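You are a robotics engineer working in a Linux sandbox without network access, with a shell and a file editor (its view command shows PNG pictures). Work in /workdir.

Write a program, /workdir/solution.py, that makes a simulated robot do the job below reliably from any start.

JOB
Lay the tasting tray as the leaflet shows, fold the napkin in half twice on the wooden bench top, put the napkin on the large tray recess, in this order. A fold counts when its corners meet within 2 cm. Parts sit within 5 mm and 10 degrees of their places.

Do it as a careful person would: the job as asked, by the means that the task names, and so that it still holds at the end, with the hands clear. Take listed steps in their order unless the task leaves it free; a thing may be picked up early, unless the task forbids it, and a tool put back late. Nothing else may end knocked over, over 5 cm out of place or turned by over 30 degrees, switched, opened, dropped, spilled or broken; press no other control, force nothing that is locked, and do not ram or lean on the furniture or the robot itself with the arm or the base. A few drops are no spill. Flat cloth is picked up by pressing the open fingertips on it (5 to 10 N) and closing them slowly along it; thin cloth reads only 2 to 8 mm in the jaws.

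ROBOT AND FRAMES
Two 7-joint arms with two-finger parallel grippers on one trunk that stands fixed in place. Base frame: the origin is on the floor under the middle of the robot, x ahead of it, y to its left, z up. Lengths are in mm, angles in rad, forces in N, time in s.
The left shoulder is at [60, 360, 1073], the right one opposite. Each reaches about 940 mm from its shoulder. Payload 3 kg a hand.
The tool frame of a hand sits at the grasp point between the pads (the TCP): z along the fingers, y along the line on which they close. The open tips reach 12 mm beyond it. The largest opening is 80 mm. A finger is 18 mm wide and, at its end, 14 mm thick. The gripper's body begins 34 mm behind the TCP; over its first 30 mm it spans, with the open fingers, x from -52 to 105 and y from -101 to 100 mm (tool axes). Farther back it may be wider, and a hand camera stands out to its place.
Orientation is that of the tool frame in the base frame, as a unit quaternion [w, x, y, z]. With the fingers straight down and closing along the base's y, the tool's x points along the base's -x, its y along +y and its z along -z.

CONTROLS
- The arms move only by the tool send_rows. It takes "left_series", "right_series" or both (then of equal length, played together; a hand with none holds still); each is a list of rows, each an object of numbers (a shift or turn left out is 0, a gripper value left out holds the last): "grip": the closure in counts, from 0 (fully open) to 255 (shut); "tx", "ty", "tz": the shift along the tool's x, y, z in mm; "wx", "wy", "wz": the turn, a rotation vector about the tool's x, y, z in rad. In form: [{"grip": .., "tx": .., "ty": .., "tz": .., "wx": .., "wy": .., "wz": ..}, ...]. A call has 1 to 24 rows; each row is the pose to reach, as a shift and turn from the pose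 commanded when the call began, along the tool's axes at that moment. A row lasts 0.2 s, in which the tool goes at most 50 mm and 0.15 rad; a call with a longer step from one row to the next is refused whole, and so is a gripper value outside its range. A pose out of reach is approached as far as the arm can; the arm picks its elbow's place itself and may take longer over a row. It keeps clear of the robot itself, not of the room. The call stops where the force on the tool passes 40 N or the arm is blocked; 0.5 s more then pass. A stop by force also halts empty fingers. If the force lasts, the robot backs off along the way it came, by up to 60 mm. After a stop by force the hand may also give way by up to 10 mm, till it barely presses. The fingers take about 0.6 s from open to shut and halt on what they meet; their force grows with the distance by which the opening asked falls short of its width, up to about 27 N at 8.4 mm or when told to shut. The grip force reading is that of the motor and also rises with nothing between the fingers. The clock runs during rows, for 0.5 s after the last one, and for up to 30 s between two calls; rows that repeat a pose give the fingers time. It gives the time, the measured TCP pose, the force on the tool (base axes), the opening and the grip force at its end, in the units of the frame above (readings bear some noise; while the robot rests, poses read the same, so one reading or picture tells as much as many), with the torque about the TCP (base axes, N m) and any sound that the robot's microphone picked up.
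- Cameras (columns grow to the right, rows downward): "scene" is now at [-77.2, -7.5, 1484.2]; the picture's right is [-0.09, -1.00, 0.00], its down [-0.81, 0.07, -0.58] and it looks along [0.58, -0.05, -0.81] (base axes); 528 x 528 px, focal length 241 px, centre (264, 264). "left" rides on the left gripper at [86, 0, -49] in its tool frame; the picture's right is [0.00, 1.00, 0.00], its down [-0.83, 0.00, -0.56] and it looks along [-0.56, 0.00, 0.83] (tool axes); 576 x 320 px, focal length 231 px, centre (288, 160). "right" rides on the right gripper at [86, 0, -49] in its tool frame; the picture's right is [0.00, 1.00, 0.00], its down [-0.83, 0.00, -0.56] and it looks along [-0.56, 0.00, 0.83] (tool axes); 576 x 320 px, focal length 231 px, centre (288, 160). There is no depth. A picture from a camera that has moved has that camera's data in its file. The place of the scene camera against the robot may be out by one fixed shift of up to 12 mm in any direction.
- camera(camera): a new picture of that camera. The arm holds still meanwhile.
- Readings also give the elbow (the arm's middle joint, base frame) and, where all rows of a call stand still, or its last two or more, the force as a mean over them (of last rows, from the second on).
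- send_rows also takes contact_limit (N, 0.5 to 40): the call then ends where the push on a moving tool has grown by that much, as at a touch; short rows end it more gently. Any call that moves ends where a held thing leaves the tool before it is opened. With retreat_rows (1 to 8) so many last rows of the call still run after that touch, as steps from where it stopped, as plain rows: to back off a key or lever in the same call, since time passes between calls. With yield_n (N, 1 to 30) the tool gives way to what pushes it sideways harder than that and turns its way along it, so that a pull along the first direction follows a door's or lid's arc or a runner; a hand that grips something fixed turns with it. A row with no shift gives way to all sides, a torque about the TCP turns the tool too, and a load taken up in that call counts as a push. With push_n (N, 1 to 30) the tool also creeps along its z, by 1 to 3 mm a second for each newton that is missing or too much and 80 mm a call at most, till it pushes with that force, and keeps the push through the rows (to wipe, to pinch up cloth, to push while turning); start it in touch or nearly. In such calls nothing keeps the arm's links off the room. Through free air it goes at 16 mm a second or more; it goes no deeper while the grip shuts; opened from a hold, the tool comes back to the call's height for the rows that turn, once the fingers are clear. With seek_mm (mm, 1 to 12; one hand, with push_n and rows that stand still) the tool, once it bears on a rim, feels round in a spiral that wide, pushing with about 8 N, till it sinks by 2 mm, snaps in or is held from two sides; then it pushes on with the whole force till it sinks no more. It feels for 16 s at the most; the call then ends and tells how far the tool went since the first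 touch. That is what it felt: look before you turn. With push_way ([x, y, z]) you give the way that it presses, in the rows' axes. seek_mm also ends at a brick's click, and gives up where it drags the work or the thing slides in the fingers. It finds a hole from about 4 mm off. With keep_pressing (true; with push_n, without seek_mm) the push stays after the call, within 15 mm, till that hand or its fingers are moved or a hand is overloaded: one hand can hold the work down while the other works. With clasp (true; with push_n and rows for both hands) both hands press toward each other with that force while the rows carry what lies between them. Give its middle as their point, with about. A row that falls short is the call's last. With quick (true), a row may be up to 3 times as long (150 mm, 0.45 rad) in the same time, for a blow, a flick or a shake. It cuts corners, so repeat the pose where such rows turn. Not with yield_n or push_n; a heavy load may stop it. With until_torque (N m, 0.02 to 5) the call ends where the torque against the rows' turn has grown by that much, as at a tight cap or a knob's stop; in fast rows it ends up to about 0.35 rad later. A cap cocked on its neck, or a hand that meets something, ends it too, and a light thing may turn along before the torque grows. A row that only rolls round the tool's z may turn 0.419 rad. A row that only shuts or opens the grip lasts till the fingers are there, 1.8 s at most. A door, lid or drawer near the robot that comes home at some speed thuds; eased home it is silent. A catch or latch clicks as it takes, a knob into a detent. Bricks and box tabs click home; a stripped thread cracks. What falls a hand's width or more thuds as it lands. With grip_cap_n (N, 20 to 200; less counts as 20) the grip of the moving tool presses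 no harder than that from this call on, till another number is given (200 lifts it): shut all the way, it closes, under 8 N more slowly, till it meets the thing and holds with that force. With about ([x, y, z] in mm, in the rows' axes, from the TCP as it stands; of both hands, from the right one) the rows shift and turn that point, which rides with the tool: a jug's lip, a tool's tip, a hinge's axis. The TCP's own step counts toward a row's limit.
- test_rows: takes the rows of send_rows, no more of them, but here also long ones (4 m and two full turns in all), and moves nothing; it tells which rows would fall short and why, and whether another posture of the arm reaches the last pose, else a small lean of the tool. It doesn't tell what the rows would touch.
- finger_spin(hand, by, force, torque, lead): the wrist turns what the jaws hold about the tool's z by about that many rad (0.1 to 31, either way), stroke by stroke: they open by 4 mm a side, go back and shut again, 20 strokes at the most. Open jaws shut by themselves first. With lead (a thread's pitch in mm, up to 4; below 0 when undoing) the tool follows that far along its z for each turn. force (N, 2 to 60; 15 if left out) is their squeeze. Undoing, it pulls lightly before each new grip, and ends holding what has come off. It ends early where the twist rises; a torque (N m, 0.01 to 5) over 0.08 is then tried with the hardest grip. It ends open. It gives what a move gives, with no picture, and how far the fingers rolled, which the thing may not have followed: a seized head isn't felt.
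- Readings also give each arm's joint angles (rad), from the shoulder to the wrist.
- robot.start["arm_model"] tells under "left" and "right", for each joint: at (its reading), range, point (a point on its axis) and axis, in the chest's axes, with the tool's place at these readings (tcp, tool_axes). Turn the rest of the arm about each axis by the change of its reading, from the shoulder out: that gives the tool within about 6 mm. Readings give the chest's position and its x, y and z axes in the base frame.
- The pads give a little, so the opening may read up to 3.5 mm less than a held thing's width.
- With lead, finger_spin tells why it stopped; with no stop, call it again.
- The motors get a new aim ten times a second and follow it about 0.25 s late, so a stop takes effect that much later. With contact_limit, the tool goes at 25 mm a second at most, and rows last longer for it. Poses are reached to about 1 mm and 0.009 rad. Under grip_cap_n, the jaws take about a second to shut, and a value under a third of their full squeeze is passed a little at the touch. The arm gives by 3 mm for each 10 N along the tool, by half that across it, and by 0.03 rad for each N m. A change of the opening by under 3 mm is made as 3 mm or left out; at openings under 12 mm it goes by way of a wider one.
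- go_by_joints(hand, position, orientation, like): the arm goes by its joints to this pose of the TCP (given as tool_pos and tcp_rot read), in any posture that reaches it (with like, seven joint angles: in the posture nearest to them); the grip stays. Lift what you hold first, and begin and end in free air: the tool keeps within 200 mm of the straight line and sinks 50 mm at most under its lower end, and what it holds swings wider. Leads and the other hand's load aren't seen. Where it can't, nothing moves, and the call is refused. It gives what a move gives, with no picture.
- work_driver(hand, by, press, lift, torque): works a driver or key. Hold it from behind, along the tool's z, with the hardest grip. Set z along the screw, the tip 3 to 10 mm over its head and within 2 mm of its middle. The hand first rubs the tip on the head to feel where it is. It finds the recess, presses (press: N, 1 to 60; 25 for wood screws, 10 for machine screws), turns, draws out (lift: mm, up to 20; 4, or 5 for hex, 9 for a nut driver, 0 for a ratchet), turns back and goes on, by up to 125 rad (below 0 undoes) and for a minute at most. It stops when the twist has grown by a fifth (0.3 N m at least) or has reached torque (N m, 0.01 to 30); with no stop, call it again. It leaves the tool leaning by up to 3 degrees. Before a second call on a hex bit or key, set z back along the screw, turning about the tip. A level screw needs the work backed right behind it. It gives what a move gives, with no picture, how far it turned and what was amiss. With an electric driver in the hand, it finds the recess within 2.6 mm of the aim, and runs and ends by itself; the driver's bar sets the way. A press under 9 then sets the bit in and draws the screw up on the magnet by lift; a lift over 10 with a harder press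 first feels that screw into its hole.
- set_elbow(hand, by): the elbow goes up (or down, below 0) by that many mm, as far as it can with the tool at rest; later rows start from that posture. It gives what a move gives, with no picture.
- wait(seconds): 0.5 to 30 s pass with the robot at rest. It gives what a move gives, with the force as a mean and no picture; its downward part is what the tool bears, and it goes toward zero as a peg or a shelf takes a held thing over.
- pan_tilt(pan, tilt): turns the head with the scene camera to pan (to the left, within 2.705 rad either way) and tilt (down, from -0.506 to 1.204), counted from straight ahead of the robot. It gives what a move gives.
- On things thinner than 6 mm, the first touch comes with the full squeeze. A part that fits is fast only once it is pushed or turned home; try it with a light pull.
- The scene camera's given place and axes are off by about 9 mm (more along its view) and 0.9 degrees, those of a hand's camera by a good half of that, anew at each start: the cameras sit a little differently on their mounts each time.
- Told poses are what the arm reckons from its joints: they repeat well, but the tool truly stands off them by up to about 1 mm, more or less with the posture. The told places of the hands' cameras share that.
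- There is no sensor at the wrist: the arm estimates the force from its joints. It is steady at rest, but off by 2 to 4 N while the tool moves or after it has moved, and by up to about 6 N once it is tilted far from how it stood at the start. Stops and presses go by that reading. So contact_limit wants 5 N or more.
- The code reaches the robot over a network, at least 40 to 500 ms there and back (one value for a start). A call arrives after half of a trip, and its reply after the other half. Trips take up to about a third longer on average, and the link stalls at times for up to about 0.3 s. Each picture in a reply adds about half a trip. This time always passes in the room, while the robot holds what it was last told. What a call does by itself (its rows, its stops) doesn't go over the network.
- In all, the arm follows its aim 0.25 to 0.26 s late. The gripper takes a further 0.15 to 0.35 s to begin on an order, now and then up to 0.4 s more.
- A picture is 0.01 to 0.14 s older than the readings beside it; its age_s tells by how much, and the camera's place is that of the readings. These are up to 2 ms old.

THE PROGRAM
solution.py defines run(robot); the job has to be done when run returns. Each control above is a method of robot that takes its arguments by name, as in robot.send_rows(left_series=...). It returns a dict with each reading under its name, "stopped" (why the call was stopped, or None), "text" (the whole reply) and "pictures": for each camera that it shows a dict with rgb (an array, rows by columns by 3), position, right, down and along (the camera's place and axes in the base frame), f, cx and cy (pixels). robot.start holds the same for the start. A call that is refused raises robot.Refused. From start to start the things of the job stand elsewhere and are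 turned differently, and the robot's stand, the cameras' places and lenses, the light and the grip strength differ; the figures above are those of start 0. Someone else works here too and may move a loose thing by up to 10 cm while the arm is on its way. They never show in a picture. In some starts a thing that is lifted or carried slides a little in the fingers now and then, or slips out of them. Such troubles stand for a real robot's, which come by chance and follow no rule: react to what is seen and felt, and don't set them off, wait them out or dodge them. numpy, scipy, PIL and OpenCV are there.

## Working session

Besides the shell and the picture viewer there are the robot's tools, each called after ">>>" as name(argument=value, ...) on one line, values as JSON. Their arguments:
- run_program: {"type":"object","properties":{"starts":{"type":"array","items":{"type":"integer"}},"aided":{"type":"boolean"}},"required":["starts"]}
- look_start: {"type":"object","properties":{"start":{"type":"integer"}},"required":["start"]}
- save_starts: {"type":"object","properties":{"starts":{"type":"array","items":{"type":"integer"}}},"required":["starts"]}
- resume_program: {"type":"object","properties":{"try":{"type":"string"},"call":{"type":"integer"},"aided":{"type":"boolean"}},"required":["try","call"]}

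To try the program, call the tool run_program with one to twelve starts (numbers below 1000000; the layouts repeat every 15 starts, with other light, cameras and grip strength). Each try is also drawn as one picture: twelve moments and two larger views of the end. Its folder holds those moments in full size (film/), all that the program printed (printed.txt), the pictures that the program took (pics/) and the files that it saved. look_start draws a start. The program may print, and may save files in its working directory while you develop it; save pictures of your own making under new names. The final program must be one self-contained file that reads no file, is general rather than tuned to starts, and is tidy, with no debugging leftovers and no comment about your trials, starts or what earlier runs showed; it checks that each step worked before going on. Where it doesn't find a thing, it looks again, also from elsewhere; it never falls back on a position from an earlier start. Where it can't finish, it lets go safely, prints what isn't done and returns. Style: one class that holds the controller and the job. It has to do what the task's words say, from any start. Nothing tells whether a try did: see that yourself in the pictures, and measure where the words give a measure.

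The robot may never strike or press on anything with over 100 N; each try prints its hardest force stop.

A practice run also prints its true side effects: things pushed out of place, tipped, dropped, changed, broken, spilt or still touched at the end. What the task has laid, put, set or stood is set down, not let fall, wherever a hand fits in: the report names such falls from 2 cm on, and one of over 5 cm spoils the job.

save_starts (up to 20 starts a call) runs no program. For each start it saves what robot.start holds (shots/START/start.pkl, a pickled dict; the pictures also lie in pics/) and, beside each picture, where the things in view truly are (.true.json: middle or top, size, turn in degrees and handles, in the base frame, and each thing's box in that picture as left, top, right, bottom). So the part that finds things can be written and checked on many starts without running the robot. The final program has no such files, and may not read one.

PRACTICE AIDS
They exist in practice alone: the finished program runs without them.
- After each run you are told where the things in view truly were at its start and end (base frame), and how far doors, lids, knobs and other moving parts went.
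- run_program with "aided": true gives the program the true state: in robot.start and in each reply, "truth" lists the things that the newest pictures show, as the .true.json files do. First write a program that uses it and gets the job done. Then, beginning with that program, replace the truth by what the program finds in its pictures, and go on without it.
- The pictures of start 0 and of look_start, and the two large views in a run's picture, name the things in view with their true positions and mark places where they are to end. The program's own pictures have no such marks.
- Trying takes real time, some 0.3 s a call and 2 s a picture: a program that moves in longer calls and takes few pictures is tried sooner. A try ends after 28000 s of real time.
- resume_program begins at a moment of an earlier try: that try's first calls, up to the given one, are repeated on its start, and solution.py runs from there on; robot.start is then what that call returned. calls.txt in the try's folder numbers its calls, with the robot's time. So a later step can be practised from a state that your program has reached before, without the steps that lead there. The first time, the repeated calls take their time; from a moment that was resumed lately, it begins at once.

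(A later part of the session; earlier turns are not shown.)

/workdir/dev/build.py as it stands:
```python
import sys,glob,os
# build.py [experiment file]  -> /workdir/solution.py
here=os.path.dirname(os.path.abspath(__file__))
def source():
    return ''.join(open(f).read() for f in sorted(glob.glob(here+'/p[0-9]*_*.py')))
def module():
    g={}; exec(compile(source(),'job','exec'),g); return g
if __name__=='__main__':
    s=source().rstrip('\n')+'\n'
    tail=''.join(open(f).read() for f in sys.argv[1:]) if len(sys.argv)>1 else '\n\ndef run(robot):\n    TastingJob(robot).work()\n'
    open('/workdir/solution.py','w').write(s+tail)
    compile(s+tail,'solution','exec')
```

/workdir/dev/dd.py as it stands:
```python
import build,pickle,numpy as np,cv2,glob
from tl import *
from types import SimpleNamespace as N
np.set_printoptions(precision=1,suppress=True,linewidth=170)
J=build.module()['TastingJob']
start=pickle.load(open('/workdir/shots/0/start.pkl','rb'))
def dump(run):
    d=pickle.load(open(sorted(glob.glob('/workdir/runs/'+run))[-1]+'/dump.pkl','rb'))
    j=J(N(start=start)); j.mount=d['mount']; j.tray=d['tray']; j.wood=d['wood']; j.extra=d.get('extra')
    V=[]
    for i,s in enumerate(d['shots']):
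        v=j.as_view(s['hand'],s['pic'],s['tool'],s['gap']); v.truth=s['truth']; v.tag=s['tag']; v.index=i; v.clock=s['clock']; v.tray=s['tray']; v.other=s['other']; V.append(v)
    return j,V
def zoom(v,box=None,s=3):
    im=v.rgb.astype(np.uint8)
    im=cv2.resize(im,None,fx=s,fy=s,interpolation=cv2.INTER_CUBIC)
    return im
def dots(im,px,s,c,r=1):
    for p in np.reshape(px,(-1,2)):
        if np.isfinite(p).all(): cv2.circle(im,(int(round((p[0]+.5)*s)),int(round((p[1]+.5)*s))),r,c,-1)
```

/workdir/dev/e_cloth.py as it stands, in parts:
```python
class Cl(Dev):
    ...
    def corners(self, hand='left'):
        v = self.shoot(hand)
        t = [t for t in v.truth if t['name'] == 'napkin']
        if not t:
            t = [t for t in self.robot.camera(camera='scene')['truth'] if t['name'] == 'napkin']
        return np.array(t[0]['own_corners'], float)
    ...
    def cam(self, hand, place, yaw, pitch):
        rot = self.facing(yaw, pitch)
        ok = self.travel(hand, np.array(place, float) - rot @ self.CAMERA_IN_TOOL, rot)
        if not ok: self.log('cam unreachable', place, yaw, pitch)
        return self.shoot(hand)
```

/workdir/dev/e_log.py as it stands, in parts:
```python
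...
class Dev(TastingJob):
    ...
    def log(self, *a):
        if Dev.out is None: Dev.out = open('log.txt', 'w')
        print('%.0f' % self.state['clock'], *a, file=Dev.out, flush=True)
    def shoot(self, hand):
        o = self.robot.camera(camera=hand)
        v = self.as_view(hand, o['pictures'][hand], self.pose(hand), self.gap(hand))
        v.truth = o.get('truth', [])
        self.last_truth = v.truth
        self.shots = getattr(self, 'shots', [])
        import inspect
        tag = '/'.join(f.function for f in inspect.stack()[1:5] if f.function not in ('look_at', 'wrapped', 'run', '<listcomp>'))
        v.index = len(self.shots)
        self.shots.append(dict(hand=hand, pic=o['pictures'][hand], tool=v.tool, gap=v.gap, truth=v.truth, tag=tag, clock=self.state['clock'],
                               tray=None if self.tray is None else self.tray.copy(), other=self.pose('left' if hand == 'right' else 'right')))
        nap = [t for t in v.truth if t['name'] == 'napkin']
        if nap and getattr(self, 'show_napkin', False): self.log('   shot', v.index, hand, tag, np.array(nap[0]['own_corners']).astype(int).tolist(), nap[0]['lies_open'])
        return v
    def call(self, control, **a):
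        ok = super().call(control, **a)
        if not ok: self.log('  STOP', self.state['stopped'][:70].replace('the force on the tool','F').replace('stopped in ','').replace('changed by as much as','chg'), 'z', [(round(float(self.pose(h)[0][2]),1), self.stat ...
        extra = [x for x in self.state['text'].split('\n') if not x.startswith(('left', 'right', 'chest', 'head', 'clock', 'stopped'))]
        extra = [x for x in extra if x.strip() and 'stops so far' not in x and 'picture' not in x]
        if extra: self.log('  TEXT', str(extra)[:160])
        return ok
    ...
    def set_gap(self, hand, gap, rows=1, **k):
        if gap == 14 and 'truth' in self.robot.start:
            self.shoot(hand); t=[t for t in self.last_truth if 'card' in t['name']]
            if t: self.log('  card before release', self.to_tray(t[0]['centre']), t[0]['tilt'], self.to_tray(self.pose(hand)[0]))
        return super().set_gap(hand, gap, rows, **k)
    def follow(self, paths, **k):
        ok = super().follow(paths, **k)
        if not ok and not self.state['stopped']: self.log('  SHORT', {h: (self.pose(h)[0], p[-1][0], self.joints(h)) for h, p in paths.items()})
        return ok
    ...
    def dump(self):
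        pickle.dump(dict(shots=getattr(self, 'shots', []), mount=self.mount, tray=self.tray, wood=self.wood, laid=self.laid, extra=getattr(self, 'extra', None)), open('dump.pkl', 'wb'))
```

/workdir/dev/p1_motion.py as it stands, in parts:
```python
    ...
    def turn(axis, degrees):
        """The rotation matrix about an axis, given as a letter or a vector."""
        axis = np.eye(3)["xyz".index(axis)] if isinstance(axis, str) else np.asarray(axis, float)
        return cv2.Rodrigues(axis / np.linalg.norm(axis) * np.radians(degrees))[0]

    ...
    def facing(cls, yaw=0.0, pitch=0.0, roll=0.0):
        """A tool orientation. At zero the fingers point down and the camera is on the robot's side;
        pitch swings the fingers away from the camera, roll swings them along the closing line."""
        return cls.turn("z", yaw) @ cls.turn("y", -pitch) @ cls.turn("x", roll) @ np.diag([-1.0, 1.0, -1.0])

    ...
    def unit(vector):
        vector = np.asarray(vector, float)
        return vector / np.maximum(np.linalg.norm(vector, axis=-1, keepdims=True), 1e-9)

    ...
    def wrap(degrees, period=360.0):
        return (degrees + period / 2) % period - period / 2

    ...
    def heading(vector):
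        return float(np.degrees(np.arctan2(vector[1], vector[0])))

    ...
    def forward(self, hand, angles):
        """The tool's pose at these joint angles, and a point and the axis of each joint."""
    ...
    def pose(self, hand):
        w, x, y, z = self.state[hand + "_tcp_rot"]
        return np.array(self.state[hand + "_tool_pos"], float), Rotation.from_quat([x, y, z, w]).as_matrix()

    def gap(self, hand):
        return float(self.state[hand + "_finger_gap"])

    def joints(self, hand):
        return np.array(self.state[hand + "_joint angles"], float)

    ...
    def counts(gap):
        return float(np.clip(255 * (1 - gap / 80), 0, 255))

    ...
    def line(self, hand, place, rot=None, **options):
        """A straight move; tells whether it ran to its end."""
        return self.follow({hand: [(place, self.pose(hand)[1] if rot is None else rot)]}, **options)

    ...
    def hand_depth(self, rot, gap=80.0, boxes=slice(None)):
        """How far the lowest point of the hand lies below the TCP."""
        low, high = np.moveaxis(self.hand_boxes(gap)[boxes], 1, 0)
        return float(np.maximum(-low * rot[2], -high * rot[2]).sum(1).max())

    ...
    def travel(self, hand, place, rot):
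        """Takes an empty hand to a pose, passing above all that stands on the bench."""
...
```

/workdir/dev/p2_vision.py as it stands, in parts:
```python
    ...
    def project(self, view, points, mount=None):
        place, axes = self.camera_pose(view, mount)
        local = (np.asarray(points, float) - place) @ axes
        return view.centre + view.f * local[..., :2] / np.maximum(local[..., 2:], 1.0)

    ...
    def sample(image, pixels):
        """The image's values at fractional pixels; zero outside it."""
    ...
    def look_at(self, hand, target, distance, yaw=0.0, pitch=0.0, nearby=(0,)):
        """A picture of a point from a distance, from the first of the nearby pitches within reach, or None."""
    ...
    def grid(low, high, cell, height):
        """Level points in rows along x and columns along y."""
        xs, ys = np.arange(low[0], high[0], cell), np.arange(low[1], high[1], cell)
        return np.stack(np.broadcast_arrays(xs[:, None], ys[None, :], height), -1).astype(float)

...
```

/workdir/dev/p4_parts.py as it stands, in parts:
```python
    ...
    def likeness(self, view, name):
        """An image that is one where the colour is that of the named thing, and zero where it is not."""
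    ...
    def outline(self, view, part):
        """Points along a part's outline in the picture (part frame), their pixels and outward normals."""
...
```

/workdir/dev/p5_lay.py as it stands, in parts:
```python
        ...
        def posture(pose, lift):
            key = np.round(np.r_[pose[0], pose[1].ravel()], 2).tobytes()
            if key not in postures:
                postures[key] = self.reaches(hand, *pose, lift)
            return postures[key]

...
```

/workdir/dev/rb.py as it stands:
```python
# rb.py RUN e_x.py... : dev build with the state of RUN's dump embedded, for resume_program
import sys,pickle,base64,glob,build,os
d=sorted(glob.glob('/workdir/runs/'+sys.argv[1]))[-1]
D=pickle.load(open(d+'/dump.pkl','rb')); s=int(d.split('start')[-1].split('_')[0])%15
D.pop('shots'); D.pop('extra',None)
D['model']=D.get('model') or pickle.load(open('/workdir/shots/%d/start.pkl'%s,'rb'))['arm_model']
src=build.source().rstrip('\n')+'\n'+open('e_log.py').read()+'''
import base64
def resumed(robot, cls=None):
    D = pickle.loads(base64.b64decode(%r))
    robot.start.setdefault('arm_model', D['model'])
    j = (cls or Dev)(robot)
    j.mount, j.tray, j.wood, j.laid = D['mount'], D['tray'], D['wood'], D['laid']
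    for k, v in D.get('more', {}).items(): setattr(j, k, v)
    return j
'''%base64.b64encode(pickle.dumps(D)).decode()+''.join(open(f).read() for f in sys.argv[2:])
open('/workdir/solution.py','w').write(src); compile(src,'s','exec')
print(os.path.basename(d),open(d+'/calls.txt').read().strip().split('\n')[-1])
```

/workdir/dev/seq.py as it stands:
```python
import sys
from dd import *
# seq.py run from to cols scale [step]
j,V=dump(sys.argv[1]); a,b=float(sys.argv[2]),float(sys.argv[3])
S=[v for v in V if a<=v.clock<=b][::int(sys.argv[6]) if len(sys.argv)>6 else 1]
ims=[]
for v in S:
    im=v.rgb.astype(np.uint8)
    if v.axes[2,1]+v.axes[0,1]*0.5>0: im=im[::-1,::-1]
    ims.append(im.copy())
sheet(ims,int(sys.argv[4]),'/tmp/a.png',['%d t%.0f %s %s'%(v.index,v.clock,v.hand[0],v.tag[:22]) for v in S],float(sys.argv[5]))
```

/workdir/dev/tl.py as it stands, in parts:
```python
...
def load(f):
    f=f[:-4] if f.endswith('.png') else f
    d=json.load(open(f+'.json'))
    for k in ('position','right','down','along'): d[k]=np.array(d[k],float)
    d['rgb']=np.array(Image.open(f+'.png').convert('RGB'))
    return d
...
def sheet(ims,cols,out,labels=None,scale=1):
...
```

```bash
cd /workdir/dev && cat ../runs/013_start9/log.txt | sed 's#/<module>[^ ]*##; s#<module>[^ ]*##'; python3 seq.py 013_start9 572 1000 3 0.8
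```

```text
569    shot 0 left cam [[798, 333, 741], [767, 249, 741], [836, 89, 741], [922, 303, 741]] 0.35
569    shot 1 left corners [[798, 333, 741], [767, 249, 741], [836, 89, 741], [922, 303, 741]] 0.35
575    shot 2 left xpinch [[798, 333, 741], [767, 249, 741], [836, 89, 741], [922, 303, 741]] 0.35
579   STOP row 12 (left hand): F changed by as muc z [(755.6, [0.7, -0.6, -0.2])]
579 touch [833.  110.8 755.6] [0.7, -0.6, -0.2]
584 pinched [835.5 110.6 755.3] [0.1, 0.1, 8.6] 2.3 20.2
584    shot 3 left xpinch [[798, 331, 742], [768, 249, 741], [794, 100, 741], [924, 301, 741]] 0.34
587 lifted 2.3 20.5
587    shot 4 left xpinch [[799, 331, 742], [768, 249, 741], [791, 108, 774], [924, 301, 741]] 0.33
599    shot 5 right cam [[745, 252, 842], [669, 258, 957], [658, 227, 1218], [772, 252, 986]] 0.1
599    shot 6 left  [[745, 252, 842], [669, 258, 957], [658, 227, 1218], [772, 251, 986]] 0.1
604    shot 7 right  [[756, 233, 842], [692, 271, 956], [667, 248, 1218], [779, 213, 985]] 0.1
610    shot 8 right  [[708, 269, 841], [669, 232, 952], [659, 218, 1213], [688, 293, 987]] 0.1
614    shot 9 right  [[591, 168, 811], [570, 118, 920], [564, 114, 1180], [581, 196, 956]] 0.1
622    shot 10 right  [[603, 179, 748], [648, 213, 742], [782, 364, 783], [698, 286, 741]] 0.29
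626    shot 11 right cam [[603, 179, 748], [648, 213, 742], [782, 365, 783], [698, 286, 741]] 0.29
```

View /tmp/a.png

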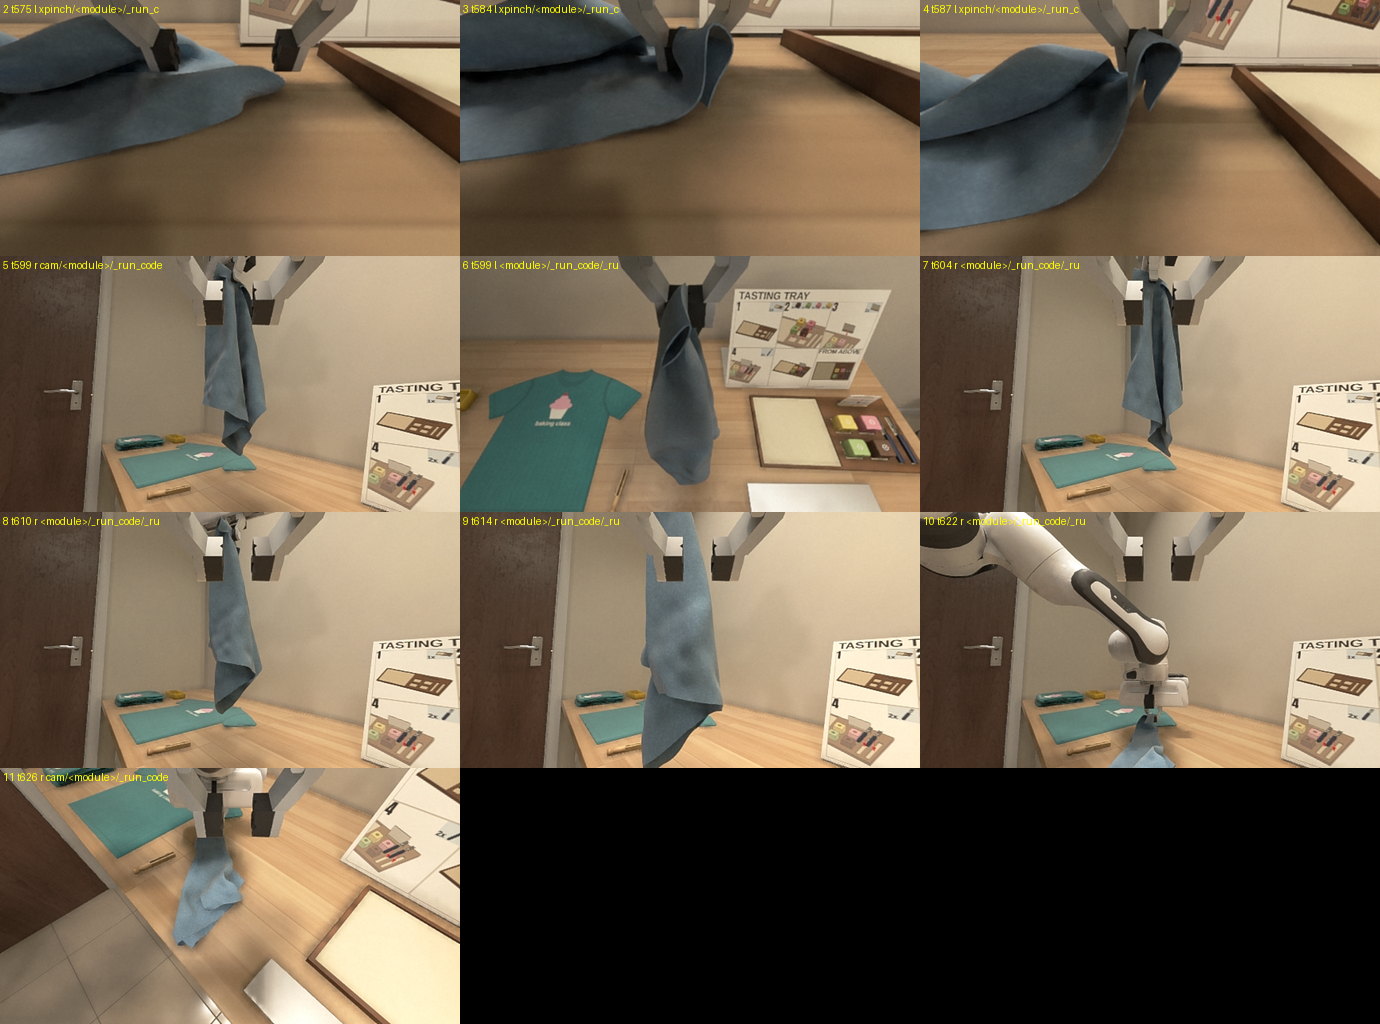

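```bash
cd /workdir/dev && tail -32 ../runs/013_start9/calls.txt | tr '\n' ';'; cat > e_2.py <<'E'


def run(robot):
    j = resumed(robot, Cl)
    try:
        j.line('left', (680, 130, 1230), j.facing(0), step=20); j.call('wait', seconds=1)
        j.cam('right', (480, -100, 940), 50, 62)
        c = j.corners('right')
        axis = j.pose('left')[0]
        k = 1
        out = j.heading(c[k] - axis)
        j.log('out', out)
        # turn so that the corner points to the right hand
        j.line('left', (680, 130, 1230), j.facing(j.wrap(-140 - out)), swing=0.08); j.call('wait', seconds=1)
        c = j.corners('right')
        j.log('out', j.heading(c[k] - axis))
        rot = j.facing(40, 75)
        tgt = c[k] + [0, 0, 12] + rot[:, 2] * 8
        j.set_gap('right', 40)
        j.line('right', tgt - 70 * rot[:, 2], rot); j.shoot('right')
        j.line('right', tgt, rot, step=10); j.shoot('right')
        j.set_gap('right', 0, rows=5); j.log('gap', j.gap('right')); j.shoot('right')
        L, R = j.facing(45), j.facing(-45)
        j.follow({'left': [((680, 280, 1150), j.facing(0)), ((640, 350, 1080), j.facing(0))], 'right': [((640, 70, 1020), j.facing(20, 40)), ((640, 90, 1080), j.facing(0))]}, step=20)
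        j.call('wait', seconds=1); j.shoot('right'); j.shoot('left')
        s = robot.camera(camera='scene')
    except Exception:
        j.log(traceback.format_exc())
    j.dump()
E
python3 rb.py 010_start9 e_cloth.py e_2.py; sed -i "s/not in ('look_at', 'wrapped', 'run', '<listcomp>')/not in ('look_at', 'wrapped', 'run', '<listcomp>', '<module>', '_run_code', '_run_module_as_main')/" e_log.py; python3 rb.py 010_start9 e_cloth.py e_2.py
```

```text
310 565.3 s go_by_joints;311 568.6 s go_by_joints;312 569.0 s camera;313 569.6 s camera;314 571.2 s send_rows;315 573.7 s send_rows;316 574.9 s send_rows;317 575.3 s camera;318 578.8 s send_rows;319 584.2 s send_rows;320 584.5 s camera;321 586.7 s send_rows;322 587.1 s camera;323 592.1 s send_rows;324 595.0 s wait;325 599.4 s go_by_joints;326 599.9 s camera;327 600.4 s camera;328 602.5 s send_rows;329 604.3 s wait;330 604.7 s camera;331 607.8 s send_rows;332 609.6 s wait;333 610.0 s camera;334 611.8 s send_rows;335 613.7 s wait;336 614.0 s camera;337 617.8 s send_rows;338 621.5 s send_rows;339 621.8 s camera;340 626.5 s go_by_joints;341 626.8 s camera;010_start9 310 565.3 s go_by_joints
010_start9 310 565.3 s go_by_joints
```

>>> resume_program(try="013_start9", call=324, aided=true)

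```text
start 9: the program ran to its end; ended at 633 s after 20 calls; force stops 0; side effects: tas napkin is still touched; picture: runs/014_start9/film.png
truly, at the start (base frame, mm): tasting tray middle [803.0, -187.0, 747.0], turned -92.0 degrees; flavour card middle [727.0, 143.0, 773.0], turned -85.0 degrees; iced petit four middle [596.0, -117.0, 763.0], turned 27.0 degrees; iced petit four middle [669.0, 237.0, 758.0], turned -175.0 degrees; iced petit four middle [581.0, -205.0, 762.0], turned -153.0 degrees; iced petit four middle [602.0, 48.0, 763.0], turned 1.0 degrees; cake fork middle [600.0, -354.0, 746.0], turned -8.0 degrees; cake fork middle [650.0, -329.0, 746.0], turned -11.0 degrees; napkin middle [813.0, 230.0, 757.0], its own corners [[798.0, 333.0, 741.0], [767.0, 249.0, 741.0], [836.0, 89.0, 741.0], [922.0, 303.0, 741.0]], 35% lying open; wooden bench top top [874.0, 370.0, 740.0], turned -90.0 degrees; large tray recess top [806.0, -85.0, 749.0], turned -92.0 degrees; sample plate middle [627.0, -83.0, 743.0], turned -90.0 degrees; clothes peg middle [642.0, 395.0, 748.0], turned -10.0 degrees
truly, at the end (base frame, mm): tasting tray middle [803.0, -187.0, 747.0], turned -92.0 degrees; flavour card middle [878.0, -291.0, 782.0], turned -92.0 degrees; iced petit four middle [813.0, -230.0, 766.0], turned -2.0 degrees; iced petit four middle [811.0, -296.0, 767.0], turned 178.0 degrees; iced petit four middle [743.0, -228.0, 766.0], turned 178.0 degrees; iced petit four middle [741.0, -294.0, 766.0], turned -2.0 degrees; cake fork middle [774.0, -345.0, 755.0], turned -92.0 degrees; cake fork middle [773.0, -380.0, 755.0], turned -92.0 degrees; napkin middle [646.0, 355.0, 899.0], its own corners [[695.0, 354.0, 741.0],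 [615.0, 385.0, 813.0], [600.0, 363.0, 1076.0], [643.0, 422.0, 846.0]], 10% lying open; wooden bench top top [874.0, 370.0, 740.0], turned -90.0 degrees; large tray recess top [806.0, -86.0, 749.0], turned -92.0 degrees; clothes peg middle [642.0, 395.0, 748.0], turned -10.0 degrees; sample plate middle [627.0, -83.0, 743.0], turned -90.0 degrees
```

```bash
cd /workdir/dev; cat ../runs/014_start9/log.txt; python3 seq.py 014_start9 0 1000 3 0.8
```

```text
603    shot 0 right cam [[724, 164, 852], [649, 169, 965], [637, 139, 1227], [750, 168, 996]] 0.1
603    shot 1 right corners [[724, 165, 852], [650, 169, 965], [637, 139, 1227], [750, 168, 996]] 0.1
603 out 128.0590165712574
611    shot 2 right corners [[642, 151, 849], [666, 110, 960], [666, 91, 1222], [623, 104, 995]] 0.1
611 out -125.16214903396667
616    shot 3 right  [[640, 148, 849], [667, 108, 960], [666, 91, 1222], [616, 106, 996]] 0.1
619   SHORT {'right': (array([632.1,  81.8, 983.7]), array([671.9, 115. , 969.9]), array([ 1.8,  1.1, -1.3,  2. ,  2.9,  0.7, -1.9]))}
619    shot 4 right  [[639, 149, 850], [666, 108, 960], [666, 91, 1222], [615, 107, 996]] 0.1
622 gap 0.0
622    shot 5 right  [[639, 149, 850], [666, 108, 960], [666, 91, 1222], [616, 107, 996]] 0.1
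631    shot 6 right  [[695, 354, 741], [617, 384, 813], [600, 363, 1075], [643, 422, 846]] 0.1
631    shot 7 left  [[695, 354, 741], [615, 385, 813], [600, 363, 1076], [643, 422, 846]] 0.1
```

View /tmp/a.png

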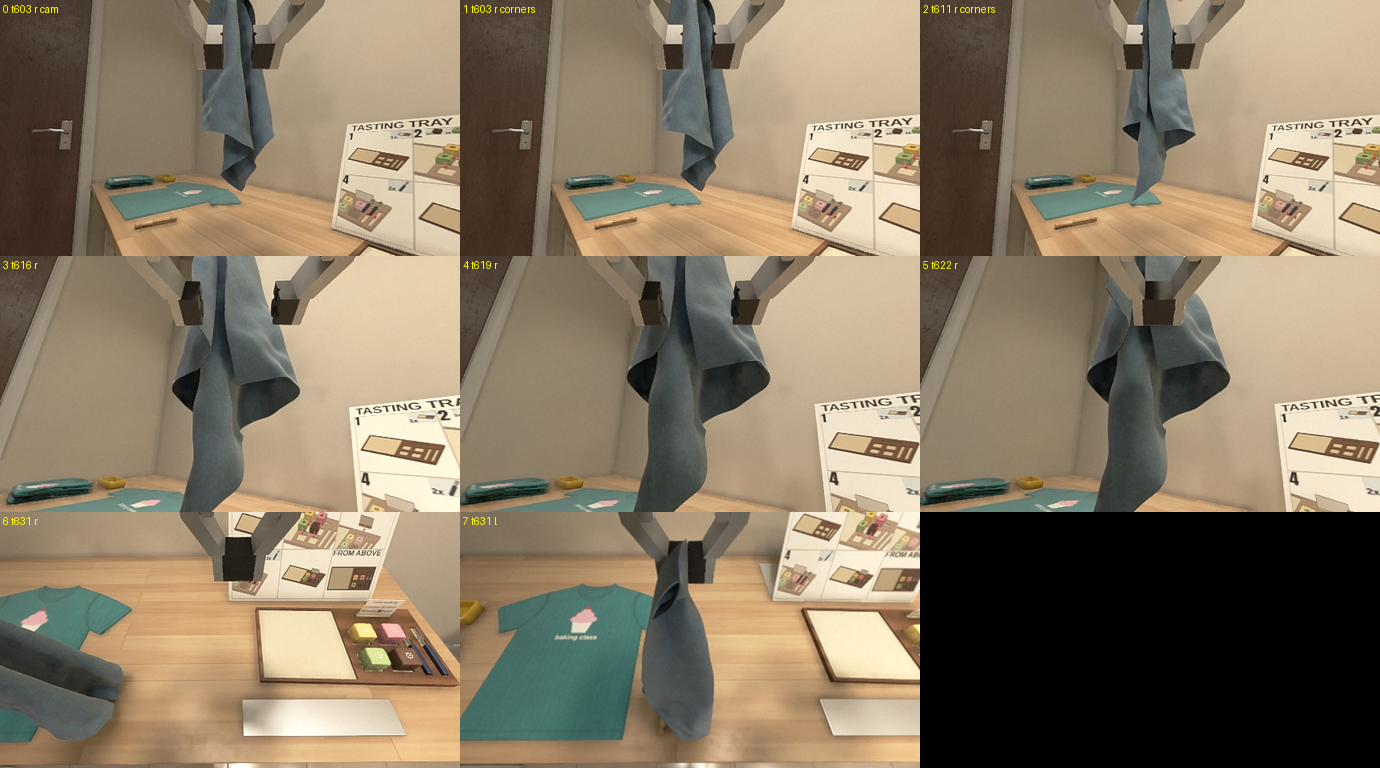

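```bash
cd /workdir/dev
sed -n 1,75p p4_parts.py; sed -n 1,30p p3_tray.py; grep -n "def " p3_tray.py p4_parts.py p5_lay.py | cut -c1-130; cat e_lay.py; python3 -c "
import pickle;print(pickle.load(open('/workdir/shots/0/start.pkl','rb'))['arm_model']['right']['range'])"
```

```text
    # ------------------------------------------------------------------ colours

    @staticmethod
    def chroma(rgb):
        logs = np.log(rgb + 4.0)
        return np.stack([logs[..., 0] - logs[..., 1], logs[..., 2] - logs[..., 1]], -1)

    def bench_samples(self, view):
        """Colours of the bench around the tray, most of which are bare wood."""
        points = self.grid((-230, -220), (170, 580), 6, -self.TRAY_BASE).reshape(-1, 3)
        pixels = self.project(view, self.from_tray(points[(np.abs(points[:, :2]) > self.TRAY_HALF + 8).any(1)]))
        return self.sample(view.smooth, pixels)[self.sample(view.clear, pixels) > 0.99]

    def learn_wood(self, view):
        """Takes the bench's wood as the reference that cancels this camera's colour cast."""
        tints = self.chroma(self.bench_samples(view))
        tints = tints[tints[:, 0] - tints[:, 1] > 0.25]
        tint = np.median(tints, 0)
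        for _ in range(5):
            tint = tints[np.linalg.norm(tints - tint, axis=1) < 0.08].mean(0)
        self.wood[view.hand] = tint

    def tones(self, view):
        """Three images that are zero on lit wood: rosy (against green), cool (against warm) and light."""
        if not hasattr(view, "tones"):
            tint = self.chroma(view.smooth) - self.wood[view.hand]
            rosy, cool = tint @ [0.85, 0.5], tint @ [-0.5, 0.85]
            light = np.log(view.smooth[..., 1] + 4.0)
            woody = (np.abs(rosy) < 0.035) & (np.abs(cool) < 0.08)
            light -= np.percentile(light[woody] if woody.sum() > 2000 else light, 60)
            view.tones = np.stack([rosy, cool, light], -1).astype(np.float32)
        return view.tones

    def likeness(self, view, name):
        """An image that is one where the colour is that of the named thing, and zero where it is not."""
        rosy, cool, light = np.moveaxis(self.tones(view), -1, 0)

        def ramp(values, none, full):
            return np.clip((values - none) / (full - none), 0, 1)

        if name in ("lemon", "pistachio"):
            yellow = np.maximum(ramp(rosy - 0.3 * cool, -0.27, -0.21), ramp(view.smooth[..., 0], 245, 252))
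            return ramp(rosy, -0.07, -0.16) * ramp(cool, 0.24, 0.14) * (yellow if name == "lemon" else 1 - yellow)
        if name == "raspberry":
            return ramp(rosy, 0.1, 0.21) * ramp(cool, 0.45, 0.35) * ramp(cool - 0.15 * light, -0.02, 0.08)
        if name == "chocolate":
            return ramp(light, -0.05, -0.4) * ramp(rosy, 0.01, 0.05) * ramp(rosy, 0.22, 0.17) * ramp(cool, 0.36, 0.28)
        if name == "card":
            return ramp(cool, 0.02, 0.16) * ramp(cool, 0.4, 0.3) * ramp(np.abs(rosy), 0.12, 0.07)
        if name == "napkin":
            return (ramp(cool, 0.18, 0.3) * ramp(rosy, -0.04, -0.08) * ramp(rosy + 0.1 * cool, -0.3, -0.22)
                    * ramp(view.smooth[..., 0], 235, 215))
        return ramp(cool, 0.12, 0.38) * ramp(light, -0.05, -0.45) * ramp(rosy, -0.1, -0.06)

    # ------------------------------------------------------------------ finding the parts

    # Half sizes and edge radius of what is fitted: a whole cake, a fork's handle, the card's paper.
    SHAPES = {"cake": ((21.0, 21.0, 17.0), 4.0), "fork": ((38.0, 5.8, 6.0), 2.0), "card": ((0.6, 44.0, 29.3), 0.3)}
    # The height of that shape's middle above what the part stands on.
    STANCE = {"cake": 17.0, "fork": 6.0, "card": 37.7}
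    CAKES = ("lemon", "raspberry", "pistachio", "chocolate")

    def new_part(self, name, place, yaw):
        kind = "cake" if name in self.CAKES else name
        return Record(name=name, kind=kind, place=np.array(place, float), rot=self.turn("z", yaw), support=0.0)

    def hull_points(self, kind):
        half, radius = self.SHAPES[kind]
        ways = self.unit([w for w in itertools.product((0, 1), repeat=3) if any(w)])
        return np.concatenate([(np.array(half) - radius + radius * ways) * signs
                               for signs in itertools.product((-1, 1), repeat=3)])

    def outline(self, view, part):
        """Points along a part's outline in the picture (part frame), their pixels and outward normals."""
        corners = self.hull_points(part.kind)
    # ------------------------------------------------------------------ the tray

    # In the tray's frame, x runs to its back, y to its left, and z is zero on the floor of the hollows.
    TRAY_HALF = np.array([110.0, 212.5])
    TRAY_BASE = 8.7
    TRAY_DEPTH = 3.6
    # Each hollow's middle and half sizes, named by what the leaflet puts there.
    HOLLOWS = {"napkin": (0.0, 102.3, 102.0, 102.0),
               "lemon": (12.0, -43.0, 23.0, 23.0), "raspberry": (12.0, -109.1, 23.0, 23.0),
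               "pistachio": (-58.1, -43.0, 23.0, 23.0), "chocolate": (-58.1, -109.1, 23.0, 23.0),
               "card": (78.2, -100.1, 5.3, 45.9),
               "inner fork": (-22.0, -159.2, 66.9, 7.8), "outer fork": (-22.0, -193.3, 66.9, 7.8)}

    def from_tray(self, points, tray=None):
        tray = self.tray if tray is None else tray
        return np.asarray(points, float) @ self.turn("z", tray[3]).T + tray[:3]

    def to_tray(self, points):
        return (np.asarray(points, float) - self.tray[:3]) @ self.turn("z", self.tray[3])

    @property
    def bench(self):
        return self.tray[2] - self.TRAY_BASE

    def search_tray(self, view, height):
        """The tray's rough pose (x, y, z, yaw) in a picture, and how well it matches."""
        cell = 3.0
        middle = self.on_level(view, view.centre, height)
        points = self.grid(middle[:2] - [350, 520], middle[:2] + [400, 520], cell, height)
        pixels = self.project(view, points)
p3_tray.py:14:    def from_tray(self, points, tray=None):
p3_tray.py:18:    def to_tray(self, points):
p3_tray.py:22:    def bench(self):
p3_tray.py:25:    def search_tray(self, view, height):
p3_tray.py:47:    def tray_edges(self, view, tray, reach, hollows):
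p3_tray.py:71:    def pad_edges(self, view, reach):
p3_tray.py:83:    def fit_tray(self, views, tray, hollows, calibrate=None, reaches=(6, 3, 2), pads=False):
p3_tray.py:95:            def misses(values):
p3_tray.py:102:            def residuals(values):
p4_parts.py:4:    def chroma(rgb):
p4_parts.py:8:    def bench_samples(self, view):
p4_parts.py:14:    def learn_wood(self, view):
p4_parts.py:23:    def tones(self, view):
p4_parts.py:34:    def likeness(self, view, name):
p4_parts.py:38:        def ramp(values, none, full):
p4_parts.py:63:    def new_part(self, name, place, yaw):
p4_parts.py:67:    def hull_points(self, kind):
p4_parts.py:73:    def outline(self, view, part):
p4_parts.py:88:    def pearls(self, view, part):
p4_parts.py:103:    def fit_part(self, part, views, slack, reaches=(5, 3, 2), frame=None):
p4_parts.py:111:        def posed(values):
p4_parts.py:136:            def misses(values):
p4_parts.py:142:            def residuals(values):
p4_parts.py:154:    def onto_tray(self, view, place):
p4_parts.py:159:    def bench_window(self, cell, height, near=None, reach=150):
p4_parts.py:167:    def ring_mean(image, inner, outer):
p4_parts.py:173:    def shows_tray_wood(self, view, pixels):
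p4_parts.py:179:    def find_cake(self, view, name, near=None):
p4_parts.py:216:    def find_forks(self, view):
p4_parts.py:235:            def metal(sign):
p4_parts.py:250:    def find_card(self, view, near, reach=110):
p5_lay.py:3:    def calibrate(self):
p5_lay.py:47:    def free_hollows(self):
p5_lay.py:50:    def move_tray(self, tray):
p5_lay.py:58:    def track_tray(self, view):
p5_lay.py:66:    def refind_tray(self):
p5_lay.py:81:    def nearer_hand(self, point):
p5_lay.py:84:    def note_parts(self, view):
p5_lay.py:97:    def is_laid(self, part):
p5_lay.py:100:    def search_for(self, slot):
p5_lay.py:125:    def spot_part(self, view, part):
p5_lay.py:140:    def inspect(self, slot):
p5_lay.py:173:    def surface_points(self, part):
p5_lay.py:178:    def obstacles(self, without=None, rim=True):
p5_lay.py:187:    def holds(self, part):
p5_lay.py:201:    def tool_for(place, rot, hold):
p5_lay.py:208:    def seat(self, slot):
p5_lay.py:216:    def leaning_card(self, lean, shift):
p5_lay.py:223:    def goals(self, slot, relay):
p5_lay.py:236:    def reaches(self, hand, place, rot, lift):
p5_lay.py:243:    def plan_move(self, slot, hand, relay):
p5_lay.py:270:        def posture(pose, lift):
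p5_lay.py:287:    def holding(self, hand, part):
p5_lay.py:290:    def between_fingers(self, rot):
p5_lay.py:294:    def pick(self, slot, hand, plan):
p5_lay.py:324:    def held_part(self, hand, part, hold):
p5_lay.py:330:    def carrying_height(self, slot, hold, route):
p5_lay.py:351:    def carry(self, slot, hand, hold, place, rot):
p5_lay.py:389:    def put_down(self, slot, hand, plan, relay):
p5_lay.py:394:        def target(lift, shift=2.5):
p5_lay.py:428:    def check_seated(self, slot):
p5_lay.py:453:    def let_go(self, hand):
p5_lay.py:463:    def lay(self, slot):
p5_lay.py:486:    def lay_tray(self, views):


def run(robot):
    j = Dev(robot)
    try:
        j.lay_tray(j.calibrate())
        j.park('right')
        j.log('LAID')
    except Exception:
        j.log(traceback.format_exc())
    j.dump()
[[-2.86234, 2.86234], [-1.72788, 1.72788], [-2.86234, 2.86234], [0.10472, 3.03687], [-2.86234, 2.86234], [-0.57596, 3.12414], [-3.64774, 2.07694]]
```

```bash
cd /workdir/dev && cat > p6_cloth.py <<'E'
    # ------------------------------------------------------------------ seeing the napkin

    def napkin_outline(self, view, height=2.0):
        """The napkin's outline on the bench, counter-clockwise at every millimetre, and which of its points
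        are truly its rim rather than the picture's; or None."""
        low = np.array([480.0, self.tray[1] - 100])
        pixels = self.project(view, self.grid(low, low + [560, 900], 1.0, self.bench + height))
        seen = self.sample(view.clear, pixels) > 0.99
        cloth = (self.sample(self.likeness(view, "napkin"), pixels) > 0.5) & seen
        cloth = cv2.morphologyEx(cloth.astype(np.uint8), cv2.MORPH_OPEN, np.ones((3, 3), np.uint8))
        cloth = cv2.morphologyEx(cloth, cv2.MORPH_CLOSE, np.ones((5, 5), np.uint8))
        contours = cv2.findContours(cloth, cv2.RETR_EXTERNAL, cv2.CHAIN_APPROX_NONE)[0]
        contour = max(contours, key=cv2.contourArea, default=None)
        if contour is None or cv2.contourArea(contour) < 1500:
            return None
        cells = ndimage.gaussian_filter1d(contour[:, 0, ::-1].astype(float), 1.5, axis=0, mode="wrap")
        run = np.r_[0, np.cumsum(np.linalg.norm(np.diff(cells, axis=0), axis=1))]
        cells = np.stack([np.interp(np.arange(run[-1]), run, column) for column in cells.T], -1)
        inner = ndimage.binary_erosion(seen, iterations=4)
        return Record(points=low + cells, sure=inner[tuple(np.round(cells).astype(int).T)],
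                      area=cv2.contourArea(contour))

    def corner_at(self, outline, index, legs=(8, 40)):
        """The corner at an outline's point: its tip, the way into the cloth, and its opening angle."""
        tip = outline.points[index]
        before, after = (np.take(outline.points, index + side * np.arange(*legs), 0, mode="wrap") for side in (-1, 1))
        ways = self.unit([before.mean(0) - tip, after.mean(0) - tip])
        left = (ways[1] - ways[0])[::-1] * [-1, 1]
        inward = self.unit(ways.sum(0) * np.sign(ways.sum(0) @ left) + self.unit(left))
        return Record(tip=tip, inward=inward, opening=(self.heading(ways[0]) - self.heading(ways[1])) % 360,
                      sure=bool(np.take(outline.sure, index + np.arange(-25, 26), mode="wrap").all()), index=index)

    def farthest_corner(self, outline, way):
        return self.corner_at(outline, int(np.argmax(outline.points @ np.asarray(way, float)[:2])))

    # ------------------------------------------------------------------ handling cloth

    def level(self, yaw):
        return self.turn("z", yaw)[:2, 0]

    def over_bench(self, point, height):
        return np.r_[point[:2], self.bench + height]

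    def reaching(self, hand, place, yaw, lean=0.0):
        """A pose with the fingers down, leaning away from the shoulder as far as it takes to get there."""
        place = np.asarray(place, float)
        outward = (place - self.forward(hand, self.joints(hand))[2][1]) * [1, 1, 0]
        for angle in (0, 8, 16, 24, 32, 42, 52):
            rot = self.turn(np.cross(outward, self.UP), max(angle, lean)) @ self.facing(yaw)
            if self.posture(hand, place + 8 * self.unit(outward), rot) is not None:
                break
        return place, rot

    def pinching_pose(self, hand, point, yaws, gap):
        """The first pose within reach that has both fingertips on the bench around a point, or None."""
        for pitch, yaw in itertools.product((0, 8, -8, 15, -15, 22, 30), yaws):
            rot = self.facing(yaw, pitch)
            place = self.over_bench(point, self.hand_depth(rot, gap, slice(2, None))) - rot[:, 2] * [8, 8, 0]
            if all(self.posture(hand, place + shift, rot) is not None for shift in ([4, 0, -6], [0, 0, 60])):
                return place, rot
        return None

    def has_cloth(self, hand):
        return 0.6 < self.gap(hand) < 16

    def pinch(self, hand, point, yaws, gap, drift=0.0):
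        """Presses the open fingertips on the cloth, closes them slowly and tells whether they hold it.
        The hand drifts by that share of each finger's stroke along the tool's y meanwhile."""
        pose = self.pinching_pose(hand, point, yaws, gap)
        if pose is None:
            return False
        place, rot = pose
        self.set_gap(hand, gap)
        if not (self.travel(hand, place + 45 * self.UP, rot) and self.line(hand, place + 10 * self.UP, rot, step=12)):
            return False
        self.line(hand, place - 6 * self.UP, rot, step=1.5, contact_limit=6)
        gaps = np.linspace(gap, 0, int(gap / 6) + 1)
        rows = [{}, {}] + [{"grip": self.counts(g), "ty": drift * (gap - g) / 2} for g in gaps]
        self.call("send_rows", **{hand + "_series": rows}, push_n=7)
        return self.has_cloth(hand)
E
cat > e_cloth.py <<'E'


class Cl(Dev):
    show_napkin = True
    def corners(self, hand='left'):
        v = self.shoot(hand)
        t = [t for t in v.truth if t['name'] == 'napkin']
        if not t:
            t = [t for t in self.robot.camera(camera='scene')['truth'] if t['name'] == 'napkin']
        return np.array(t[0]['own_corners'], float)
    def pinch(self, hand, point, yaws, gap, **k):
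        ok = super().pinch(hand, point, yaws, gap, **k)
        p, R = self.pose(hand)
        self.log('pinch', hand, ok, p, 'yaw %.0f pitch %.0f' % (self.heading(-R[:, 0]), np.degrees(np.arcsin(-R[2, 0]))), 'gap', gap, '->', self.gap(hand))
        self.shoot(hand)
        return ok
    def cam(self, hand, place, yaw, pitch):
        rot = self.facing(yaw, pitch)
        ok = self.travel(hand, np.array(place, float) - rot @ self.CAMERA_IN_TOOL, rot)
        if not ok: self.log('cam unreachable', place, yaw, pitch)
        return self.shoot(hand)
    def go(self, step=20, **paths):
        return self.follow({h: [self.reaching(h, self.over_bench(np.array(p[:2], float), p[2]), p[3]) for p in path] for h, path in paths.items()}, step=step)
E
cat > z.py <<'E'
from dd import *
import sys
# z.py run idx... : ortho views with outline
j,V=dump(sys.argv[1]); ims=[]
x0,x1,y0,y1,s=520,960,j.tray[1]+140,j.tray[1]+660,1.3
for i in sys.argv[2:]:
    v=V[int(i)]
    xs=x1-(np.arange(int((x1-x0)*s))+.5)/s; ys=y1-(np.arange(int((y1-y0)*s))+.5)/s
    X=np.stack(np.broadcast_arrays(xs[:,None],ys[None,:],j.bench+2),-1)
    im=np.clip(j.sample(v.rgb,j.project(v,X))*1.15,0,255).astype(np.uint8)
    P=lambda p:(int((y1-p[1])*s),int((x1-p[0])*s))
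    o=j.napkin_outline(v)
    if o:
        for p,k in zip(o.points[::4],o.sure[::4]): cv2.circle(im,P(p),0,(255,255,0) if k else (255,0,0),-1)
    for t in v.truth:
        if t['name']=='napkin':
            for k,c in enumerate(t['own_corners']):
                cv2.circle(im,P(c),3,(255,0,255),1); cv2.putText(im,'%d:%d'%(k,c[2]-740),P(np.array(c)+[3,-3,0]),0,0.4,(255,0,255))
    ims.append(grid(im,x0,x1,y0,y1,s))
sheet(ims,2 if len(ims)<5 else 3,'/tmp/a.png',sys.argv[2:],1 if len(ims)<5 else 0.7)
E
cat > e_3.py <<'E'


def run(robot):
    j = resumed(robot, Cl)
    by = 370
    try:
        v = j.look_at('left', (800, by - 140, 740), 280, 0, -15, (0, 10, 20))
        o = j.napkin_outline(v)
        c = j.farthest_corner(o, (0, -1)); j.log('corner', c)
        cands = [j.corner_at(o, c.index + s * 90 - len(o.points) * (c.index + s * 90 >= len(o.points)), (5, 25)) for s in (-1, 1)]
        P = min(cands, key=lambda k: k.tip[0]); j.log('P', P)
        yaw = j.wrap(j.heading(P.inward) - 90, 180)
        assert j.pinch('left', P.tip + 18 * P.inward, [yaw], 56)
        p = j.pose('left')[0]
        j.go(left=[(p[0], p[1], 60, yaw), (700, by - 200, 430, 0), (590, by - 310, 420, 45)])
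        j.call('wait', seconds=1)
        j.look_at('right', (590, by - 310, 900), 330, 50, 50); 
        j.go(left=[(850, by - 10, 80, 45)], step=15)
        v = j.look_at('right', (660, by - 230, 740), 240, 45, -10, (0, 10, 20))
        o = j.napkin_outline(v)
        c = j.farthest_corner(o, (-1, -1)); j.log('corner', c)
        assert j.pinch('right', c.tip + 18 * c.inward, [j.heading(c.inward)], 44)
        r = j.pose('right')[0]; l = j.pose('left')[0]
        span = np.linalg.norm(l - r); j.log('span', span)
        j.go(right=[(r[0], r[1], 60, 45), (600, by - 350, 300, 45)], left=[(l[0], l[1], 110, 45), (600, by - 350 + span, 300, -45)])
        j.call('wait', seconds=1); j.shoot('left'); j.shoot('right')
        j.go(right=[(790, by - 360, 90, 45)], left=[(790, by - 360 + span, 90, -45)], step=15)
        j.shoot('left'); j.shoot('right')
    except Exception:
        j.log(traceback.format_exc())
    j.dump()
E
python3 z.py 012_start9 0 && python3 - <<'E'
from dd import *
j,V=dump('012_start9'); o=j.napkin_outline(V[0]); print(len(o.points),o.area,j.farthest_corner(o,(0,-1)))
c=j.farthest_corner(o,(0,-1))
for s in (-1,1): print(j.corner_at(o,(c.index+s*90)%len(o.points),(5,25)))
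E
```

```text
784 32868.5 namespace(tip=array([831.7,  75.3]), inward=array([0.2, 1. ]), opening=99.50283085154221, sure=True, index=278)
namespace(tip=array([779.3, 146.9]), inward=array([0.9, 0.4]), opening=175.07784662525106, sure=True, index=188)
namespace(tip=array([908.6, 120.5]), inward=array([-0.7,  0.7]), opening=162.3132372537419, sure=True, index=368)
```

```bash
cd /workdir/dev && python3 rb.py 010_start9 e_cloth.py e_3.py
```

```text
010_start9 310 565.3 s go_by_joints
```

>>> resume_program(try="010_start9", call=310, aided=true)

```text
start 9: the program ran to its end; ended at 640 s after 31 calls; force stops 0; side effects: tas napkin is still touched; picture: runs/015_start9/film.png
truly, at the start (base frame, mm): tasting tray middle [803.0, -187.0, 747.0], turned -92.0 degrees; flavour card middle [727.0, 143.0, 773.0], turned -85.0 degrees; iced petit four middle [596.0, -117.0, 763.0], turned 27.0 degrees; iced petit four middle [669.0, 237.0, 758.0], turned -175.0 degrees; iced petit four middle [581.0, -205.0, 762.0], turned -153.0 degrees; iced petit four middle [602.0, 48.0, 763.0], turned 1.0 degrees; cake fork middle [600.0, -354.0, 746.0], turned -8.0 degrees; cake fork middle [650.0, -329.0, 746.0], turned -11.0 degrees; napkin middle [813.0, 230.0, 757.0], its own corners [[798.0, 333.0, 741.0], [767.0, 249.0, 741.0], [836.0, 89.0, 741.0], [922.0, 303.0, 741.0]], 35% lying open; wooden bench top top [874.0, 370.0, 740.0], turned -90.0 degrees; large tray recess top [806.0, -85.0, 749.0], turned -92.0 degrees; sample plate middle [627.0, -83.0, 743.0], turned -90.0 degrees; clothes peg middle [642.0, 395.0, 748.0], turned -10.0 degrees
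truly, at the end (base frame, mm): tasting tray middle [803.0, -187.0, 747.0], turned -92.0 degrees; flavour card middle [878.0, -291.0, 782.0], turned -92.0 degrees; iced petit four middle [813.0, -230.0, 766.0], turned -2.0 degrees; napkin middle [777.0, 193.0, 780.0], its own corners [[777.0, -5.0, 832.0], [818.0, 187.0, 741.0], [814.0, 286.0, 769.0], [673.0, 180.0, 742.0]], 29% lying open; wooden bench top top [874.0, 370.0, 740.0], turned -90.0 degrees; large tray recess top [806.0, -86.0, 749.0], turned -92.0 degrees; clothes peg middle [642.0, 395.0, 748.0], turned -10.0 degrees; sample plate middle [627.0, -83.0, 743.0], turned -90.0 degrees; leaflet middle [1047.0, -115.0, 873.0], turned -91.0 degrees; teal t-shirt middle [819.0, 640.0, 742.0], its own corners (two of the hem, then the upper outer ends) [[587.0, 806.0, 742.0], [587.0, 473.0, 742.0], [933.0, 387.0, 743.0], [933.0, 892.0, 743.0]], the middle of its top edge [1021.0, 640.0, 742.0], 100% lying open
```

```bash
cd /workdir/dev; cat ../runs/015_start9/log.txt; python3 seq.py 015_start9 0 1000 3 0.8
```

```text
569    shot 0 left  [[798, 333, 741], [767, 249, 741], [836, 89, 741], [922, 303, 741]] 0.35
569 corner namespace(tip=array([831.8,  75.2]), inward=array([0.2, 1. ]), opening=100.84732731345846, sure=True, index=279)
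569 P namespace(tip=array([779.5, 146.5]), inward=array([0.9, 0.4]), opening=174.1784380761305, sure=True, index=189)
579   STOP row 11 (left hand): F changed by as muc z [(753.5, [-0.5, -0.8, -1.1])]
584 pinch left True [798.5 153.2 753.7] yaw -68 pitch -0 gap 56 -> 10.4
584    shot 1 left pinch [[798, 332, 742], [768, 250, 741], [831, 84, 741], [930, 289, 741]] 0.33
599    shot 2 right  [[555, 84, 789], [647, 34, 959], [627, 50, 1101], [598, 116, 868]] 0.11
614    shot 3 right  [[596, 143, 741], [798, 193, 744], [879, 326, 771], [690, 237, 741]] 0.35
614 corner namespace(tip=array([597.6, 144.6]), inward=array([0.8, 0.6]), opening=91.09297320380325, sure=True, index=0)
622   STOP row 8 (right hand): F changed by as muc z [(754.4, [-0.3, -0.3, 0.2])]
626 pinch right True [613.2 156.6 754.1] yaw 37 pitch 0 gap 44 -> 2.3
626    shot 4 right pinch [[598, 145, 758], [795, 192, 745], [879, 326, 771], [690, 237, 741]] 0.32
626 span 318.68129847858967
633    shot 5 left  [[587, 6, 1039], [636, 195, 916], [622, 299, 976], [597, 191, 813]] 0.17
633    shot 6 right  [[587, 6, 1039], [636, 195, 916], [622, 299, 976], [598, 191, 813]] 0.17
639    shot 7 left  [[777, -5, 832], [818, 187, 741], [814, 286, 769], [673, 180, 742]] 0.29
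639    shot 8 right  [[777, -5, 832], [818, 187, 741], [814, 286, 769], [673, 180, 742]] 0.29
```

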